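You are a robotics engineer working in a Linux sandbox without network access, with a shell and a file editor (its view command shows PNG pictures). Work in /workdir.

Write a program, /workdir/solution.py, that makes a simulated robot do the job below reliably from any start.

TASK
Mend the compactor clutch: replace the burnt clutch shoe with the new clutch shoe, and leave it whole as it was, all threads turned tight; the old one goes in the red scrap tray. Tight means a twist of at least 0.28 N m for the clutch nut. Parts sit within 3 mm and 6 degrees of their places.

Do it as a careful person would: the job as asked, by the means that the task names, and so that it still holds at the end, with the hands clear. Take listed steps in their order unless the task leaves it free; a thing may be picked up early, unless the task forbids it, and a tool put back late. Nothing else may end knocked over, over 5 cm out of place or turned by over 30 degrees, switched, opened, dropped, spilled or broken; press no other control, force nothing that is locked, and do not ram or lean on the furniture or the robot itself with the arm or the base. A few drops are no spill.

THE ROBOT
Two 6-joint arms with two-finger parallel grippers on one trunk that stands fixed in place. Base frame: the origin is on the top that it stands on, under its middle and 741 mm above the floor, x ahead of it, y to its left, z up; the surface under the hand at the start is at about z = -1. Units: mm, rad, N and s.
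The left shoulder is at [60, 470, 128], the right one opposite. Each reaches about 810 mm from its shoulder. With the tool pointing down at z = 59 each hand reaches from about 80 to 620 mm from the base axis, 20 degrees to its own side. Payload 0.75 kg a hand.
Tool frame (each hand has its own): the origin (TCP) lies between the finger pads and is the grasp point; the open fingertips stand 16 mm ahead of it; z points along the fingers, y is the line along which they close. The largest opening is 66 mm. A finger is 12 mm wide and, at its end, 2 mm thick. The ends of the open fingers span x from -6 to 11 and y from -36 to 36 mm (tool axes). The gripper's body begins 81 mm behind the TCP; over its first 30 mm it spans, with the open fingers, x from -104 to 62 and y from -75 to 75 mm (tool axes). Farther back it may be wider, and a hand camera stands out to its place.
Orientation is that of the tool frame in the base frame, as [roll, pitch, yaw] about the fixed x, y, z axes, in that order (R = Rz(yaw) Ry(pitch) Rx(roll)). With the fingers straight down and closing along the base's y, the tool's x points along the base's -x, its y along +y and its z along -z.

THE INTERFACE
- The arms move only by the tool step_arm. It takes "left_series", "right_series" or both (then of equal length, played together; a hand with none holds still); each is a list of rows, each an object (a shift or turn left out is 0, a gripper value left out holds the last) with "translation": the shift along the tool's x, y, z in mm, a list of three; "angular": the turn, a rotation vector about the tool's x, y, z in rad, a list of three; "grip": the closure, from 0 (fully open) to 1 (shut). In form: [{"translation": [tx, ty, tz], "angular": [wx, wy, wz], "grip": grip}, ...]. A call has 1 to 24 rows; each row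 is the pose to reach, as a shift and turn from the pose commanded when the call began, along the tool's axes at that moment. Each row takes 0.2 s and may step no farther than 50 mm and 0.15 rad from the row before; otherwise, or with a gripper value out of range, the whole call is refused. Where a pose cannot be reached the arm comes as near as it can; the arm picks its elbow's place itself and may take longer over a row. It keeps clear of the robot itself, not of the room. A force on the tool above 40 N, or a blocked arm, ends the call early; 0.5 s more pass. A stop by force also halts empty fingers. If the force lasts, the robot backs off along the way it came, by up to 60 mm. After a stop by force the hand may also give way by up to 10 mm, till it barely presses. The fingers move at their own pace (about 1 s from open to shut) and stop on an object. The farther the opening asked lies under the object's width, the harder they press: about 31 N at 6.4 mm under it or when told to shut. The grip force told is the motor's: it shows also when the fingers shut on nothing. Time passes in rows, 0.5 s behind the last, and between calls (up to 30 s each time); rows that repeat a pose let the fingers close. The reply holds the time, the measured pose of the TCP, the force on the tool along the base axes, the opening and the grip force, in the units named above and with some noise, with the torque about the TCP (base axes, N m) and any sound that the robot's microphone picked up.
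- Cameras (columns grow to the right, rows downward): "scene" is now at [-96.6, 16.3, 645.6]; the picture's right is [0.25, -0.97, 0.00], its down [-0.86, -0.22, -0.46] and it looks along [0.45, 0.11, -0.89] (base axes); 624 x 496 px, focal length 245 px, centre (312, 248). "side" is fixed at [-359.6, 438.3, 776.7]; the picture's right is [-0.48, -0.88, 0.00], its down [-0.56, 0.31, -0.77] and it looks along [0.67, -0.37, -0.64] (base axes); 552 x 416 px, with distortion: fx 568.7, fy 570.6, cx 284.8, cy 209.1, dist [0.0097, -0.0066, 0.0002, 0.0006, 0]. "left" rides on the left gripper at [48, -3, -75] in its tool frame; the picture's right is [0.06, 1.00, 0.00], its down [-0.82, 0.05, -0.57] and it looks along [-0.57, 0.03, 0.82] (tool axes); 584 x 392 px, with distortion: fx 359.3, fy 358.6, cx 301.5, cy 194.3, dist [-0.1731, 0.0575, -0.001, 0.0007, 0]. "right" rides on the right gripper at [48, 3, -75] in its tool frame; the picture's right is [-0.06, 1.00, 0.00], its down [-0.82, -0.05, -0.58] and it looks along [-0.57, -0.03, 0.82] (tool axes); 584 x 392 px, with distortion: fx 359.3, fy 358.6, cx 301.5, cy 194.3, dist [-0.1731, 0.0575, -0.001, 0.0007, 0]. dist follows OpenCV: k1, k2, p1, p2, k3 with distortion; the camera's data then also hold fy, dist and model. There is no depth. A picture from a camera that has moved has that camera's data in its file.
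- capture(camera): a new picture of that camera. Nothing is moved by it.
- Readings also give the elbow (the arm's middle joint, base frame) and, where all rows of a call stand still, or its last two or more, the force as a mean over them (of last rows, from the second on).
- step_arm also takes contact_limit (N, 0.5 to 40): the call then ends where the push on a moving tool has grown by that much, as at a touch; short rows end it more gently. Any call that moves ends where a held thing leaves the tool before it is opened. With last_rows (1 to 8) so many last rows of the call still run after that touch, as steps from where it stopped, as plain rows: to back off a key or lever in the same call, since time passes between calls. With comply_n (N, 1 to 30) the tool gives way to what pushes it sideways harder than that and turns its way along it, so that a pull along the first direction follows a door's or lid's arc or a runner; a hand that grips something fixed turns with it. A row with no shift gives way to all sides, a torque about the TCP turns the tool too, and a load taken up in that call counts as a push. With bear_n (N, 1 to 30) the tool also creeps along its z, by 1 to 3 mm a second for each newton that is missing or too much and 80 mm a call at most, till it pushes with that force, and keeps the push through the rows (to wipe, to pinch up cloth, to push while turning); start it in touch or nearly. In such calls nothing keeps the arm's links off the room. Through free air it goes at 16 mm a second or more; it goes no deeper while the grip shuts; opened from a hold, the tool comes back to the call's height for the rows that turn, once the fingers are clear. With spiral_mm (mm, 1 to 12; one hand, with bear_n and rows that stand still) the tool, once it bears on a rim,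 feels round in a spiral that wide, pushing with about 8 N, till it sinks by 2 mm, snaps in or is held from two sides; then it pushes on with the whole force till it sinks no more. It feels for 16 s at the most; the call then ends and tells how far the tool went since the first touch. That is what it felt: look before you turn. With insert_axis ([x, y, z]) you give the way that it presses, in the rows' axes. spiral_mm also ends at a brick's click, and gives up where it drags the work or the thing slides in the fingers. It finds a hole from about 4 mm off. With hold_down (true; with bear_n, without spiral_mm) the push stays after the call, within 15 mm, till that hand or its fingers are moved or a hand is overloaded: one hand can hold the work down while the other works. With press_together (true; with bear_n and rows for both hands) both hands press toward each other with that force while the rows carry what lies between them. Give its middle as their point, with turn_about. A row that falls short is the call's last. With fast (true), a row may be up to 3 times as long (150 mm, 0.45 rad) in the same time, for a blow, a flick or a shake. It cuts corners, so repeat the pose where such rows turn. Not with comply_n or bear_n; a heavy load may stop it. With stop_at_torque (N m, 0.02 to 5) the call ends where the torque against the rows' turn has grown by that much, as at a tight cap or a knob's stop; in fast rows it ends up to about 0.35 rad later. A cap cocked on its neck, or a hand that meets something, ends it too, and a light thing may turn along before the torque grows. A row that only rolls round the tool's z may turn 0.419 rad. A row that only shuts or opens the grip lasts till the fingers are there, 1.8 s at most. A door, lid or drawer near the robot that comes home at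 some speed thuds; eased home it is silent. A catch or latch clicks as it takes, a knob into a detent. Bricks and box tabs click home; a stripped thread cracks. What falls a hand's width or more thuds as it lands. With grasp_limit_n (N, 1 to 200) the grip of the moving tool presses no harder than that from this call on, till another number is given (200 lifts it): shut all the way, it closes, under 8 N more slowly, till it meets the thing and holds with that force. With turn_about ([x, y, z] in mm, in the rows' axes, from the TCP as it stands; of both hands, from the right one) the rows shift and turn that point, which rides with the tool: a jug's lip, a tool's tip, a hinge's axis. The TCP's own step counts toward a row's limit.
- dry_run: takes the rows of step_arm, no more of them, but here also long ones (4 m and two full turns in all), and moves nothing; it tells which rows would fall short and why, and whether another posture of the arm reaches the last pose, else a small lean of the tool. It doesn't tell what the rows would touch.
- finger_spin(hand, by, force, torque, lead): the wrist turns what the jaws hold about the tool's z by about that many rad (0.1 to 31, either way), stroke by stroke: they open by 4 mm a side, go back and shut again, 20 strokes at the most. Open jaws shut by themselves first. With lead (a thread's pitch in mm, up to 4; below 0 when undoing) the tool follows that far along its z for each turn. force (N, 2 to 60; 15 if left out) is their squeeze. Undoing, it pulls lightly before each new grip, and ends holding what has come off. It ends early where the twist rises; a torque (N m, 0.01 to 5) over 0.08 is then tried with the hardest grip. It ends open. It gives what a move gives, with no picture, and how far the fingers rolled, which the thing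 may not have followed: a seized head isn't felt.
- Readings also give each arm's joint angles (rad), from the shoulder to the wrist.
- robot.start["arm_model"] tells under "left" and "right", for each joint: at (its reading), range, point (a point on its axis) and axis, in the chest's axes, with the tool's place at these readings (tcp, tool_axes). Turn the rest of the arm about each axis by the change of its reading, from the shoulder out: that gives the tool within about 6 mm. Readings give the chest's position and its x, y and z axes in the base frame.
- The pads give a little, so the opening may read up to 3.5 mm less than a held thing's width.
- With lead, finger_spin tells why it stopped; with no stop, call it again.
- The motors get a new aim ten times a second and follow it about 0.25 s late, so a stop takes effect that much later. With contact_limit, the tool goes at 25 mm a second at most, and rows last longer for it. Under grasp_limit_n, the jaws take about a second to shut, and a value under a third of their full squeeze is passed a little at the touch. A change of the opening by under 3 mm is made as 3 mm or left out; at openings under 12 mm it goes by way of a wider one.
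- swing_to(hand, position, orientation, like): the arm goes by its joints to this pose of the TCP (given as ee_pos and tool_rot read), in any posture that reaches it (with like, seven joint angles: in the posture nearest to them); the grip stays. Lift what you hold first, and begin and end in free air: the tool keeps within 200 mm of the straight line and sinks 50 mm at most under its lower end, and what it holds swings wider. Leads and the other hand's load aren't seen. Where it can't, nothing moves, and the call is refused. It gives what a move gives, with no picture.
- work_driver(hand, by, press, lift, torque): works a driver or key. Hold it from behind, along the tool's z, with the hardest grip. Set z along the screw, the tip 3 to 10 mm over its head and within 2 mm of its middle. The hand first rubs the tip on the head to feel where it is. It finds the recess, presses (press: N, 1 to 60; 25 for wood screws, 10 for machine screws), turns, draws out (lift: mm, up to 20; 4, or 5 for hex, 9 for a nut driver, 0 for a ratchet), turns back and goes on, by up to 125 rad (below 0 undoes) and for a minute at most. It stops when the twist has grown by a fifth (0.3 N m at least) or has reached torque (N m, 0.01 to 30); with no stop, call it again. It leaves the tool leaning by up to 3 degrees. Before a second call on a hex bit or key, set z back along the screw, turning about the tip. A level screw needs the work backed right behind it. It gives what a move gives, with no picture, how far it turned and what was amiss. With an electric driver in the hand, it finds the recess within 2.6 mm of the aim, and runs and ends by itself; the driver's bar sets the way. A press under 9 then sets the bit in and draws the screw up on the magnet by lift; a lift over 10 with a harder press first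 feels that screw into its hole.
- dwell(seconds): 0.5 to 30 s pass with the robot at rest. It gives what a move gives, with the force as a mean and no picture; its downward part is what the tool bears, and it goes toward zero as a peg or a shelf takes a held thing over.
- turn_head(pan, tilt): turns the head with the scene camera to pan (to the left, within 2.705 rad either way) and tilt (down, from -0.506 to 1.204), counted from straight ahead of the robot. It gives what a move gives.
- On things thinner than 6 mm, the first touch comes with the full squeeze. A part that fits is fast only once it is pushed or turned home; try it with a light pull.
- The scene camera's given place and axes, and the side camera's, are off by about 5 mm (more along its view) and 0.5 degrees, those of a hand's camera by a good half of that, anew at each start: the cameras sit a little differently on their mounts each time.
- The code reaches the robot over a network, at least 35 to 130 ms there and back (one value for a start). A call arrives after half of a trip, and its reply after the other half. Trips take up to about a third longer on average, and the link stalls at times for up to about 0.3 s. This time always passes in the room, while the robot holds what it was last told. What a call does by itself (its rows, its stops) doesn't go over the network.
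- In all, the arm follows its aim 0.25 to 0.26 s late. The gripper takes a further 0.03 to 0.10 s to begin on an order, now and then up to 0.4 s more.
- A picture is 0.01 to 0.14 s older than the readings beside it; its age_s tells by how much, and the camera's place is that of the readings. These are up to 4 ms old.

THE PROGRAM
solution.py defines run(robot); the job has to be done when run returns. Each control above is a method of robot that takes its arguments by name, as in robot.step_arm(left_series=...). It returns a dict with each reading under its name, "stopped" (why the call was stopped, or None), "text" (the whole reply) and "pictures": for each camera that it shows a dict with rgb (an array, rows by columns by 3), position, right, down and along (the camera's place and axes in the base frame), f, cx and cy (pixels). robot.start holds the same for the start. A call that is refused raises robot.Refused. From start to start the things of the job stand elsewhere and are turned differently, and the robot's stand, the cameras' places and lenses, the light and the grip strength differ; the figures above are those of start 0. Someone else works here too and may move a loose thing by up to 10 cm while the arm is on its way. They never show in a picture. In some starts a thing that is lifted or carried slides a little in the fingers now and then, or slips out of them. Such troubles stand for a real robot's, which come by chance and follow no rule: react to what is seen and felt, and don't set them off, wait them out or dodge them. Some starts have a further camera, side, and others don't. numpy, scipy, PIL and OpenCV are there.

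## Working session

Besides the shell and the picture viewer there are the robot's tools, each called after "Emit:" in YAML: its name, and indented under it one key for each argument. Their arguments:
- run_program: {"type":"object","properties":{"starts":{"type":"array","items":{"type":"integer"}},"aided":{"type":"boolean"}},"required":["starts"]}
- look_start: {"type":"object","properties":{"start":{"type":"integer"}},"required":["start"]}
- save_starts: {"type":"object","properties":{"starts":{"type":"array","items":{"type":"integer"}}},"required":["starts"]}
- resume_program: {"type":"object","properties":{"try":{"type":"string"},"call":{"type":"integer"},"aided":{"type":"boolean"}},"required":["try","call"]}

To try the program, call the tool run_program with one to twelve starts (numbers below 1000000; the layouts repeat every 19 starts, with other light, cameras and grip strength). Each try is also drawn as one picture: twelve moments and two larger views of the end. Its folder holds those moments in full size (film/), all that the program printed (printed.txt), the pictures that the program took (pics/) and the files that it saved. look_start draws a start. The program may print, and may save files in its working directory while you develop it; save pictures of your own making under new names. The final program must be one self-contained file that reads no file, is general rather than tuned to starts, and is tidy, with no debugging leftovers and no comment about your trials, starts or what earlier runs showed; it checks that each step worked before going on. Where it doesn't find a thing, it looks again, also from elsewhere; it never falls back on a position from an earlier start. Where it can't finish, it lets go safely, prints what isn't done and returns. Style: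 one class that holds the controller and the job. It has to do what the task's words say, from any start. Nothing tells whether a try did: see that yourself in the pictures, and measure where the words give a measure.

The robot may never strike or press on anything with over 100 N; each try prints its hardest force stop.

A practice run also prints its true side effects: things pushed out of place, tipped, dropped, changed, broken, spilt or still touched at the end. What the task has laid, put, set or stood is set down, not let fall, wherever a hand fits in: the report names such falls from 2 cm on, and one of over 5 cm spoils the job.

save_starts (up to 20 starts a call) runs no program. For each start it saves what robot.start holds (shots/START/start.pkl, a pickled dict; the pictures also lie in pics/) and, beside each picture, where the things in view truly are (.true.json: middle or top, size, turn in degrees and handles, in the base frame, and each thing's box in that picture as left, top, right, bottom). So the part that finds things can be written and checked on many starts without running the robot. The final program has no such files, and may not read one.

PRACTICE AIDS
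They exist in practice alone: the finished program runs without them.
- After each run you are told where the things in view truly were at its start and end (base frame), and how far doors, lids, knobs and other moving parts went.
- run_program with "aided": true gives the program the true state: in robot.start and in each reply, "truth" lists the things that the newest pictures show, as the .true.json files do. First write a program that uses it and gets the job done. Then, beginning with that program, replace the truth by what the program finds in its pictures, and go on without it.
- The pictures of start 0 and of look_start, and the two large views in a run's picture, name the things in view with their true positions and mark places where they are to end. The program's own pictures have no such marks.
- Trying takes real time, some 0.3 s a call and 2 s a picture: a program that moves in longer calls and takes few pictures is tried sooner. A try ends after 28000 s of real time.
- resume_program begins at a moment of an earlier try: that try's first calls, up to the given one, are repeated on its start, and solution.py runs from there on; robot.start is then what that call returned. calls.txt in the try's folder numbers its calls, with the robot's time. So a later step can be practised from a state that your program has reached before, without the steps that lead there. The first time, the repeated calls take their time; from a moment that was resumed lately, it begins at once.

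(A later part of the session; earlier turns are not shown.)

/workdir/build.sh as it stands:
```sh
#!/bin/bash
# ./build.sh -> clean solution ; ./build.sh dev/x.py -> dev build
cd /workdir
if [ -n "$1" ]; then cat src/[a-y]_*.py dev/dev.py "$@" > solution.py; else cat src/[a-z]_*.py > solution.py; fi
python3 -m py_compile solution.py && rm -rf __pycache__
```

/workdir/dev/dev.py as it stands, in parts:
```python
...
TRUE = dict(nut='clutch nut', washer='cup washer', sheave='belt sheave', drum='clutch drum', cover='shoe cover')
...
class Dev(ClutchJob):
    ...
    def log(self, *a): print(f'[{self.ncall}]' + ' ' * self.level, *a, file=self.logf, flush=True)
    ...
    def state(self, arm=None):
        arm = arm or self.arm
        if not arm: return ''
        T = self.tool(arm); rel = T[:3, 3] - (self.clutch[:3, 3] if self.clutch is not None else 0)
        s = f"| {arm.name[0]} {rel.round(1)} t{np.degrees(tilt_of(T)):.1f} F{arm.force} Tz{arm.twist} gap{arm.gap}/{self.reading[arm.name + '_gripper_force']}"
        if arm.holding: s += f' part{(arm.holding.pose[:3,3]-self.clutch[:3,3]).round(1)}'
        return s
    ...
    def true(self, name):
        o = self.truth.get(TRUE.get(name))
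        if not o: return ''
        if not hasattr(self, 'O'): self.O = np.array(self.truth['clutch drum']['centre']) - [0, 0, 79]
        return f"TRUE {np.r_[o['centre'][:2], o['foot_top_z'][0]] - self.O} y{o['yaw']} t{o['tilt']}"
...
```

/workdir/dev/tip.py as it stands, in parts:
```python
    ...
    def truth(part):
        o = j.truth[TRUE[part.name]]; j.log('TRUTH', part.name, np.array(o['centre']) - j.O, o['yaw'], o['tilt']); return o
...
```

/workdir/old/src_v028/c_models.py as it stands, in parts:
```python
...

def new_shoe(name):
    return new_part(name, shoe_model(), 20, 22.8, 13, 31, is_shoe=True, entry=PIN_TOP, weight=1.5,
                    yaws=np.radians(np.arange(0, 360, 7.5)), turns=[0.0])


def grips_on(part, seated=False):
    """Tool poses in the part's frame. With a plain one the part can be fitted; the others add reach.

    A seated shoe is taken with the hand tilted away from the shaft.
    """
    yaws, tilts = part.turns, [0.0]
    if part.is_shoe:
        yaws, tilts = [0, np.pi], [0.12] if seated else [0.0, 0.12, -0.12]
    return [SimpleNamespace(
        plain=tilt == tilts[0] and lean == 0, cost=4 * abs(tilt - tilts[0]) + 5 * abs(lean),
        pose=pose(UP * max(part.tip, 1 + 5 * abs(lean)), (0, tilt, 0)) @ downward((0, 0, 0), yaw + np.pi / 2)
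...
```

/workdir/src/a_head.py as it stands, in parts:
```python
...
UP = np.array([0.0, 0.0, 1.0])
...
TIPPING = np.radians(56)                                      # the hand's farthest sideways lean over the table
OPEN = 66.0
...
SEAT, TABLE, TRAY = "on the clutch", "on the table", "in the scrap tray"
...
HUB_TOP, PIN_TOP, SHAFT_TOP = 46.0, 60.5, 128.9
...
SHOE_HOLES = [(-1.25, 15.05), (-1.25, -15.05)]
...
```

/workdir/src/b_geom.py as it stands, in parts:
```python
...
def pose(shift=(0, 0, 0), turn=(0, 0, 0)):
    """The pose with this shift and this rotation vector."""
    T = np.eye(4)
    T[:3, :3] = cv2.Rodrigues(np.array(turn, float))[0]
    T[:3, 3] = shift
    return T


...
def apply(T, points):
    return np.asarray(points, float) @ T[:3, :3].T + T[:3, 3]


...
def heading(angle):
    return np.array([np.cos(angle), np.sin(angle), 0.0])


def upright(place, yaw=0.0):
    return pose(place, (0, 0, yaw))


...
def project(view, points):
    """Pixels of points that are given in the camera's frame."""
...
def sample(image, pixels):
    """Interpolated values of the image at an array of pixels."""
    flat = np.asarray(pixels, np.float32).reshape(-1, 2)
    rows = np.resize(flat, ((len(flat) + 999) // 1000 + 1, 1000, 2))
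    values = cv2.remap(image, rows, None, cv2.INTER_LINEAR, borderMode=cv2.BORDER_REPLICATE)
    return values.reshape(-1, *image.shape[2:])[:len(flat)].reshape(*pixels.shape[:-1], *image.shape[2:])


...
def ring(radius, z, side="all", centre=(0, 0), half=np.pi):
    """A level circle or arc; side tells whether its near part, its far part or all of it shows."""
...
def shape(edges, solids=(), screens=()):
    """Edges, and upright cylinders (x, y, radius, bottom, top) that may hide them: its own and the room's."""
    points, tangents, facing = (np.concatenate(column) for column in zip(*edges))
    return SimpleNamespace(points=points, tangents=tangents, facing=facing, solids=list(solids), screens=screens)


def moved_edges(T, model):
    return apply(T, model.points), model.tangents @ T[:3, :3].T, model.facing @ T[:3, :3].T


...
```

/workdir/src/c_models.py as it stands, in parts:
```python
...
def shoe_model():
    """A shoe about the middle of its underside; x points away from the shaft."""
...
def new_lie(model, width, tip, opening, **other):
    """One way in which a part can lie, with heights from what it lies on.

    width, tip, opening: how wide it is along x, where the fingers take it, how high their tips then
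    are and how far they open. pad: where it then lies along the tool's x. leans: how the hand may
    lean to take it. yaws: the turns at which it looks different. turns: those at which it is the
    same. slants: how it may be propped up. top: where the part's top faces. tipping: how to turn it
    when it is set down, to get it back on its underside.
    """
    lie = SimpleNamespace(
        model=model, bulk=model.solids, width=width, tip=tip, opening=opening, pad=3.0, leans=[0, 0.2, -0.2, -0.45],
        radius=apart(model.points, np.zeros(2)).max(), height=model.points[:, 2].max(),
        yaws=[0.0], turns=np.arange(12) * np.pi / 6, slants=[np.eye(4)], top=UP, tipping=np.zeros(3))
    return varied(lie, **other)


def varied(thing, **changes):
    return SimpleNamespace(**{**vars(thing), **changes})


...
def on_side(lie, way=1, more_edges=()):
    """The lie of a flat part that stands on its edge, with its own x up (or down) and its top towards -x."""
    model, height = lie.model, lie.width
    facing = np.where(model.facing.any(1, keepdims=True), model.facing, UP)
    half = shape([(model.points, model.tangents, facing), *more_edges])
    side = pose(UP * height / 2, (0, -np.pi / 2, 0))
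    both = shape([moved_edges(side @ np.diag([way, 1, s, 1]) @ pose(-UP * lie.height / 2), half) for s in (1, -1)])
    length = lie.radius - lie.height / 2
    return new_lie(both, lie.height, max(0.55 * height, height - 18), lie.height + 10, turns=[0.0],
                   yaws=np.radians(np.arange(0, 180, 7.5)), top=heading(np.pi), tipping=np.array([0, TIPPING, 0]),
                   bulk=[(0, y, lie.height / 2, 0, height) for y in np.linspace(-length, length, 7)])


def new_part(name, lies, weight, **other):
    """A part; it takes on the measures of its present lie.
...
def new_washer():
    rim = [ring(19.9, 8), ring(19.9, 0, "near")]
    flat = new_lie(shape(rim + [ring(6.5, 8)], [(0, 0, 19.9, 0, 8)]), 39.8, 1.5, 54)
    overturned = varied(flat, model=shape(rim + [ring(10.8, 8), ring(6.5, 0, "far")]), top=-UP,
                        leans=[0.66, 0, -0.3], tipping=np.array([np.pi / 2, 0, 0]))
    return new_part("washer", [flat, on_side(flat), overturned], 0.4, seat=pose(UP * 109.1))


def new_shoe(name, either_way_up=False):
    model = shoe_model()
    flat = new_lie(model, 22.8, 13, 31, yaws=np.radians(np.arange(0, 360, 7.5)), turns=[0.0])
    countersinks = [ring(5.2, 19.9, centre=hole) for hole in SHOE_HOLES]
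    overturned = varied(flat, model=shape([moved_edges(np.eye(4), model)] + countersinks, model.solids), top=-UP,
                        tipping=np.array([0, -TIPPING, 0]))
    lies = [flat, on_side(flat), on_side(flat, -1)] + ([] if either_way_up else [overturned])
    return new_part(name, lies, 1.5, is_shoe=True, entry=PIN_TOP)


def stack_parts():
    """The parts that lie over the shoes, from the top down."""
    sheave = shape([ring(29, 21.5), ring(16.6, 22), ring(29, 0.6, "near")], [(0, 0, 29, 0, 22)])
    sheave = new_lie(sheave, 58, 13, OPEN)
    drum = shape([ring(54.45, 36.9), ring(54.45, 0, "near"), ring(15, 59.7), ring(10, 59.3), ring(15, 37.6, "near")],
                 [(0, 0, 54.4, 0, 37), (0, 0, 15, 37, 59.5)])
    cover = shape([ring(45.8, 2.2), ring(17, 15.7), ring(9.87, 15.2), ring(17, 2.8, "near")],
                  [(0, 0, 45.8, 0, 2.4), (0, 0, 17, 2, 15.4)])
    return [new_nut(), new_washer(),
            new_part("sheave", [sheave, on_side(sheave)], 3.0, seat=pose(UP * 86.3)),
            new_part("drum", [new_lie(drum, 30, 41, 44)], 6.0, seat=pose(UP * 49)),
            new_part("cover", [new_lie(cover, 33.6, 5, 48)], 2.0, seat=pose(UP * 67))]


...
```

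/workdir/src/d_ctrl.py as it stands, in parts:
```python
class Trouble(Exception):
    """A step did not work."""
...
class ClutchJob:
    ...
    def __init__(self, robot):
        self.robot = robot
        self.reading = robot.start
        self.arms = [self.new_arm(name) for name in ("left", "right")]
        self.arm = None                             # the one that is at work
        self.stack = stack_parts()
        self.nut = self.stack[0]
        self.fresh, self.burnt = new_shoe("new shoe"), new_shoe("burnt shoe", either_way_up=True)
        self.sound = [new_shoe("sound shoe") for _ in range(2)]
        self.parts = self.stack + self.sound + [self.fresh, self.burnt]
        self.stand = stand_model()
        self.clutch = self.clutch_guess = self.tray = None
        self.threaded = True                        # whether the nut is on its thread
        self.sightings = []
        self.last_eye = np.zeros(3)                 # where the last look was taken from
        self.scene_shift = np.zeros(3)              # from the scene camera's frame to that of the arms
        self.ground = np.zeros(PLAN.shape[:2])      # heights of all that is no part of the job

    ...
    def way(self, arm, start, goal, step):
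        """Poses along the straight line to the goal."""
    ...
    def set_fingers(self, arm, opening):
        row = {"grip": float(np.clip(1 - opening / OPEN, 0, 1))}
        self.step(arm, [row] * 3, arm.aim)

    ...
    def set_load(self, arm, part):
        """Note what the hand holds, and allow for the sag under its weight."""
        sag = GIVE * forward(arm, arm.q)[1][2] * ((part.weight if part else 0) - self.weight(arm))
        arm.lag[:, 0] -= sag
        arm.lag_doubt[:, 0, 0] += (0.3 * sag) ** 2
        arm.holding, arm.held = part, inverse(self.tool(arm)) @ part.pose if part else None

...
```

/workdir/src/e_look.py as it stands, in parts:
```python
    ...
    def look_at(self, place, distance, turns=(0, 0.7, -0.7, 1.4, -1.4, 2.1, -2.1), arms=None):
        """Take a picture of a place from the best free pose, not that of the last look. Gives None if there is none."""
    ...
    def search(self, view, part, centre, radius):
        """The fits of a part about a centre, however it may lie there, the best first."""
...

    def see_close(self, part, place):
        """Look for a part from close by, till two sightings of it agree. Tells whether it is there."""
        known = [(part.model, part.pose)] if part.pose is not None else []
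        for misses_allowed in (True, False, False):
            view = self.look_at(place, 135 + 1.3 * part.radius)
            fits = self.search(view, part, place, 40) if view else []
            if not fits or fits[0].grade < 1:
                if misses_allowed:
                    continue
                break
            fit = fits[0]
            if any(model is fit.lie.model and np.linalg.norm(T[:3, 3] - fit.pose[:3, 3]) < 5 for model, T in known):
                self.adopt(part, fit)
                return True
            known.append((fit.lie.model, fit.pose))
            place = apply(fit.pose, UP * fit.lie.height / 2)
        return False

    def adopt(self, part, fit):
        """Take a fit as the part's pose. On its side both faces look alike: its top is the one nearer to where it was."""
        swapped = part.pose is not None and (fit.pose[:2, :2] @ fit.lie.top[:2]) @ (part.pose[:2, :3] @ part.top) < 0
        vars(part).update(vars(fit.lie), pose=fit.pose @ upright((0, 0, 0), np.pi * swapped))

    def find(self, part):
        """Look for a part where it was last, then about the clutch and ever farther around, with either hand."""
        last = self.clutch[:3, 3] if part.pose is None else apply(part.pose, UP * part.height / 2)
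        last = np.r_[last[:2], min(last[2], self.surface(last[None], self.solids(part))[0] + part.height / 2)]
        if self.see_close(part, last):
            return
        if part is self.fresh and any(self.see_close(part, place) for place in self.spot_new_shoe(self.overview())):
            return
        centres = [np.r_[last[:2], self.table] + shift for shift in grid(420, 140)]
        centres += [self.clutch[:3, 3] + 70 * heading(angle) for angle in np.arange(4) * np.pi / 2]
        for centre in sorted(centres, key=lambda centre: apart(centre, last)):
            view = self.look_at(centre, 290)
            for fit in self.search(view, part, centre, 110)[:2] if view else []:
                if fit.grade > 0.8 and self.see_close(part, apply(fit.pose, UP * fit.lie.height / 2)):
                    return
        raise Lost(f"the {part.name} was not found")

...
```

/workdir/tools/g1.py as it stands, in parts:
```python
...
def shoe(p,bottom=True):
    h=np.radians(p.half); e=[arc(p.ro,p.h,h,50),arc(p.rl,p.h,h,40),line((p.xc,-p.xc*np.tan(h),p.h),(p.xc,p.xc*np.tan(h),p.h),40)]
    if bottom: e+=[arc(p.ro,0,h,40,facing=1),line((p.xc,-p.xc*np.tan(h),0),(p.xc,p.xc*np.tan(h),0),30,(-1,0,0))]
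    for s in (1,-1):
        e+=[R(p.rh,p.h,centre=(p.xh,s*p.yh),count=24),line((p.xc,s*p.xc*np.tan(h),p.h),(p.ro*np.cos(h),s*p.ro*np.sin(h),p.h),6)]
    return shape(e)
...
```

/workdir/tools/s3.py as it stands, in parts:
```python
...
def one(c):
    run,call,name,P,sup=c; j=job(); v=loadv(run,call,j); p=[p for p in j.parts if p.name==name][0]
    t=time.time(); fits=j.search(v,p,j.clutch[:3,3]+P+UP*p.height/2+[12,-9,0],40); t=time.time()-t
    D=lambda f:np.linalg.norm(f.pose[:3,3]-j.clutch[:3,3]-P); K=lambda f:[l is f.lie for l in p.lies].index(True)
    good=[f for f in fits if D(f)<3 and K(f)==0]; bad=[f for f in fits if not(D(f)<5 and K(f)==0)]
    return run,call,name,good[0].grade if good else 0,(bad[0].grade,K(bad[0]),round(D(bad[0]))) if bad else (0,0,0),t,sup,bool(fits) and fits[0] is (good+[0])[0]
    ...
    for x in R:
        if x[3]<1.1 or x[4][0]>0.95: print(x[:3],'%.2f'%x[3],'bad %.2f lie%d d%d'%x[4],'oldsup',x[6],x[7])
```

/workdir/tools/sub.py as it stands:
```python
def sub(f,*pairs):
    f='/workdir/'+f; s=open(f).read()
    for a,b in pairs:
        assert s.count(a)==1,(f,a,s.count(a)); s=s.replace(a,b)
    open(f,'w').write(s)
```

```bash
cd /workdir && cat > /tmp/e.py <<'E'
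exec(open('tools/sub.py').read())
def cut(path,a,b,new):
    s=open(path).read(); i=s.index(a); j=s.index(b,i) if b else len(s); open(path,'w').write(s[:i]+new+s[j:])
sub('src/c_models.py',
('''    same. slants: how it may be propped up. top: where the part's top faces. tipping: how to turn it
    when it is set down, to get it back on its underside.
''','''    same. slants: how it may be propped up. axes: the part's own. tipping: how to turn it when it is
    set down, to get it back on its underside.
'''),
('slants=[np.eye(4)], top=UP,','slants=[np.eye(4)], axes=np.eye(3),'),
('''    side = pose(UP * height / 2, (0, -np.pi / 2, 0))
    both = shape([moved_edges(side @ np.diag([way, 1, s, 1])''','''    side = pose(UP * height / 2, (0, -way * np.pi / 2, 0))
    both = shape([moved_edges(side @ np.diag([1, 1, s, 1])'''),
(', with its own x up (or down) and its top towards -x."""',', with its own x up or down."""'),
('top=heading(np.pi), tipping=np.array([0, TIPPING, 0]),','axes=side[:3, :3], tipping=np.array([0, way * TIPPING, 0]),'),
('''ring(6.5, 0, "far")]), top=-UP,''','''ring(6.5, 0, "far")]), axes=np.diag([1, -1, -1]),'''))
cut('src/c_models.py','def new_shoe(','def stack_parts(','''def new_shoe(name):
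    flat = new_lie(shoe_model(), 22.8, 13, 31, yaws=np.radians(np.arange(0, 360, 7.5)), turns=[0.0])
    return new_part(name, [flat, on_side(flat), on_side(flat, -1)], 1.5, is_shoe=True, entry=PIN_TOP)


def shoe_lie(view, fit):
    """The lie of a fitted shoe. If it lies flat and its holes are countersunk, it is upside down."""
    rings = [[ring(radius, 20, centre=hole)[0] for hole in SHOE_HOLES] for radius in (5.1, 6.8)]
    sink, face = sample(view.smooth, project(view, apply(fit.seen, rings)))[..., :2].mean(-1)
    if fit.lie.tipping.any() or np.mean(sink / (face + 1e-3)) > 0.93:
        return fit.lie
    return varied(fit.lie, axes=np.diag([1, -1, -1]), tipping=np.array([0, -TIPPING, 0]))


''')
sub('src/d_ctrl.py',(', either_way_up=True',''))
cut('src/e_look.py','    def see_close(','    def find(','''    def see_close(self, part, place):
        """Look for a part from close by, till two sightings of it agree. Tells whether it is there."""
        known = [(part.axes, part.pose)] if part.pose is not None else []
        for may_miss in (True, False, False):
            view = self.look_at(place, 135 + 1.3 * part.radius)
            fits = self.search(view, part, place, 40) if view else []
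            if fits and fits[0].grade >= 1:
                found, lie = fits[0].pose, shoe_lie(view, fits[0]) if part is self.fresh else fits[0].lie
                if any(np.allclose(axes, lie.axes) and np.linalg.norm(T[:3, 3] - found[:3, 3]) < 5 for axes, T in known):
                    self.adopt(part, lie, found)
                    return True
                known.append((lie.axes, found))
                place = apply(found, UP * lie.height / 2)
            elif not may_miss:
                break
        return False

    def adopt(self, part, lie, found):
        """Note how a part lies. On its side it looks the same either way round: it has likely turned the lesser way."""
        if part.pose is not None and abs(lie.axes[2, 2]) < 0.5:
            before = part.pose[:3, :3] @ part.axes * [1, 1, 2]
            found = max((found, found @ upright((0, 0, 0), np.pi)), key=lambda T: (T[:3, :3] @ lie.axes * before).sum())
        vars(part).update(vars(lie), pose=found)

''')
E
python3 /tmp/e.py; cat > dev/juggle.py <<'E'
class Clumsy(Dev):
    """Drops parts on purpose during carries (test of the recovery)."""
    def setup(self, robot):
        super().setup(robot)
        self.rng = np.random.default_rng(int(time.time() * 1000) % 2 ** 31); self.budget = 0
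    def bring(self, part, target):
        self.budget = 0 if part is self.nut and self.threaded and target == SEAT else DROPS
        return super().bring(part, target)
    def find(self, part):
        n = self.ncall
        try: super().find(part)
        finally:
            o = self.truth.get(TRUE[part.name])
            if o and (getattr(self, 'dropped', 0) or self.ncall - n > 6 or part.tipping.any() or o['tilt'] > 4):
                self.true('nut'); c = np.array(o['centre']) - self.O
                self.log('FOUND', part.name, 'calls', self.ncall - n, 'true', c, 't%d' % o['tilt'], 'err %.1f' % np.linalg.norm(apply(part.pose, UP * part.height / 2) - self.clutch[:3, 3] - c),
                         'my t%.0f' % np.degrees(np.arccos((part.pose[:3, :3] @ part.axes)[2, 2])))
            self.dropped = 0
    def glide(self, arm, poses):
        names = [sys._getframe(k).f_code.co_name for k in (1, 2, 3)]
        if arm.holding and self.budget and 'carry' in names and not arm.holding.tipping.any() and (names[0] == 'travel' or self.rng.random() < 0.35):
            self.budget -= 1; self.dropped = 1
            k = self.rng.integers(1, len(poses) + 1)
            T = poses[k - 1] @ pose(turn=np.r_[self.rng.normal(0, SKEW, 2), 0])
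            try: super().glide(arm, poses[:k - 1] + [T])
            except Trouble: pass
            part = arm.holding
            if part:
                self.log('DROP', part.name, self.state()); self.set_load(arm, None)
                self.set_fingers(arm, min(OPEN, part.width + 8)); self.set_fingers(arm, 0)
            raise Trouble('dropped on purpose')
        super().glide(arm, poses)
DROPS, SKEW = 1, 0.1
def run(robot):
    t=time.time(); j=Clumsy(robot); j.run(); j.log('END real %.0f cpu %.0f'%(time.time()-t,time.process_time()))
E
./build.sh dev/juggle.py; sed -i 's/K=lambda f:\[l is f.lie for l in p.lies\].index(True)/K=lambda f:[l.model is f.lie.model for l in p.lies].index(True)/; s/if x\[3\]<1.1 or x\[4\]\[0\]>0.95/if not x[7]/' tools/s3.py; python3 tools/s3.py '028_*'
```

```text
burnt shoe 21 good [1.08 1.11 1.12 1.21] bad [1.28 1.24 1.23 0.85] t 3.2
cover 32 good [1.2  1.21 1.22 1.28] bad [1.31 1.27 1.14 0.69] t 0.7
drum 33 good [1.29 1.31 1.32 1.37] bad [0.69 0.6  0.58 0.  ] t 1.0
new shoe 22 good [0.   0.   0.88 1.43] bad [1.35 1.33 1.31 0.82] t 3.4
nut 34 good [0.   0.   0.   1.49] bad [1.62 1.6  1.58 0.93] t 2.2
sheave 31 good [1.27 1.27 1.3  1.36] bad [0.56 0.53 0.51 0.  ] t 1.1
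washer 30 good [1.24 1.25 1.27 1.37] bad [1.   0.98 0.95 0.81] t 1.4
('028_start1', 384, 'new shoe') 0.00 bad 0.54 lie0 d65 oldsup 0.73 False
('028_start1', 420, 'new shoe') 0.00 bad 0.85 lie0 d14 oldsup 0.78 False
('028_start14', 599, 'nut') 0.00 bad 1.62 lie0 d8 oldsup 0.55 False
('028_start2', 591, 'nut') 0.00 bad 1.55 lie0 d9 oldsup 0.52 False
('028_start3', 562, 'nut') 0.00 bad 1.58 lie0 d9 oldsup 0.58 False
('028_start4', 258, 'burnt shoe') 1.15 bad 1.15 lie0 d6 oldsup 0.76 False
('028_start4', 558, 'nut') 0.00 bad 1.58 lie0 d10 oldsup 0.57 False
('028_start5', 589, 'nut') 0.00 bad 1.56 lie0 d10 oldsup 0.57 False
('028_start5', 599, 'nut') 0.00 bad 1.60 lie0 d8 oldsup 0.56 False
('028_start7', 33, 'nut') 1.42 bad 0.81 lie1 d11 oldsup 0.58 False
('028_start7', 309, 'new shoe') 0.88 bad 0.99 lie0 d6 oldsup 0.74 False
('028_start9', 247, 'burnt shoe') 1.08 bad 1.23 lie0 d6 oldsup 0.77 False
```

```bash
cd /workdir && wc -l src/*.py dev/*.py && cat build.sh && cat src/a_head.py && ls -d runs/* 2>/dev/null | tail -5; ls
```

```text
    50 src/a_head.py
   410 src/b_geom.py
   158 src/c_models.py
   298 src/d_ctrl.py
   334 src/e_look.py
   354 src/f_hand.py
    32 src/g_job.py
     4 src/z_run.py
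   114 dev/dev.py
     2 dev/full.py
    35 dev/juggle.py
    28 dev/tip.py
    27 dev/x1.py
    15 dev/x2.py
    30 dev/x3.py
     9 dev/x4.py
    22 dev/x5.py
    32 dev/x6.py
    66 dev/xl.py
    14 dev/y1.py
     3 dev/y2.py
    10 dev/y3.py
    14 dev/y4.py
  2061 total
#!/bin/bash
# ./build.sh -> clean solution ; ./build.sh dev/x.py -> dev build
cd /workdir
if [ -n "$1" ]; then cat src/[a-y]_*.py dev/dev.py "$@" > solution.py; else cat src/[a-z]_*.py > solution.py; fi
python3 -m py_compile solution.py && rm -rf __pycache__
"""Replace the burnt shoe of a compactor clutch.

The robot takes the stack apart (nut, washer, sheave, drum, cover), parks the parts on the table,
swaps the shoe and builds the stack up again. Where one arm cannot reach both ends of a part's
way, it leaves the part on the table for the other. Every pose comes from fitting the parts' edges
in the hand cameras' pictures; the same fits calibrate the arms, whose readings are off by some
degrees. Units are mm, rad, N and N m.
"""
from itertools import product
from types import SimpleNamespace

import cv2
import numpy as np
from scipy.ndimage import maximum_filter
from scipy.optimize import least_squares
from scipy.spatial.transform import Rotation

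UP = np.array([0.0, 0.0, 1.0])

# The arms.
TICK = 2 * np.pi / 4096                                       # resolution of the joint readings
FRICTION = np.array([5, 11, 7.5, 2.5, 2, 5]) * 1e-3           # lag of a moving joint behind its aim
JITTER = np.array([1.8, 1.3, 3.5, 1.6, 3.2, 3]) * 1e-3        # scatter of where it comes to rest
GIVE = np.array([0, 4.5, 4.0, 0, 0, 0]) * 1e-6                # a joint's sag for each N mm of load
JOINT_DOUBT = np.radians([2.0, 0.7, 0.9, 2.5, 2.5, 2.5])      # how far a joint's reading may be off
WRIST = np.array([0.0, 0.0, -200.0])                          # in the tool's frame
ROLL = 2.85                                                   # usable roll of the wrist, either way
TIPPING = np.radians(56)                                      # the hand's farthest sideways lean over the table
OPEN = 66.0
FINGERTIP = 16.0                                              # ahead of the TCP
# A finger's corners, y counted from its pad: the tip's two, then points on its long edges.
FINGER = np.array([[8.26, -0.1, 16], [-1.27, -0.13, 16], [-23.83, 6.27, -45],
                   [8.69, 2.43, 15], [15.65, 17.91, -20]])

# The pictures.
EDGE_NOISE = 1.0                                              # px, generous as neighbours err alike
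EDGE_BLUR = 2.2                                               # px, how far an edge is felt in a search
LIKELIER = 1.12                                               # how much better a rival has to fit than the likeliest
CELL = 4.0                                                    # of the table's plan
PLAN = np.dstack(np.meshgrid(np.arange(-200, 800, CELL), np.arange(-700, 700, CELL)))

# The job; heights count from the table.
SEAT, TABLE, TRAY = "on the clutch", "on the table", "in the scrap tray"
PLATE_HALF, PLATE_TOP = np.array([65.0, 55.0]), 10.8
TRAY_HALF, TRAY_FLOOR, TRAY_RIM = np.array([80.0, 60.0]), 4.0, 35.0
HUB_TOP, PIN_TOP, SHAFT_TOP = 46.0, 60.5, 128.9
SHOE_MIDDLE = 38.4                                            # from the shaft's axis
SHOE_HOLES = [(-1.25, 15.05), (-1.25, -15.05)]
PITCH = 1.75
TIGHT, AMPLE = 0.28, 0.34                                     # the nut's twist: what is needed, what is aimed at
runs/028_start7
runs/028_start9
runs/029_start2
runs/029_start6
runs/029_start8
build.sh
dev
old
pics
runs
shots
solution.py
src
start0
tools
view
```

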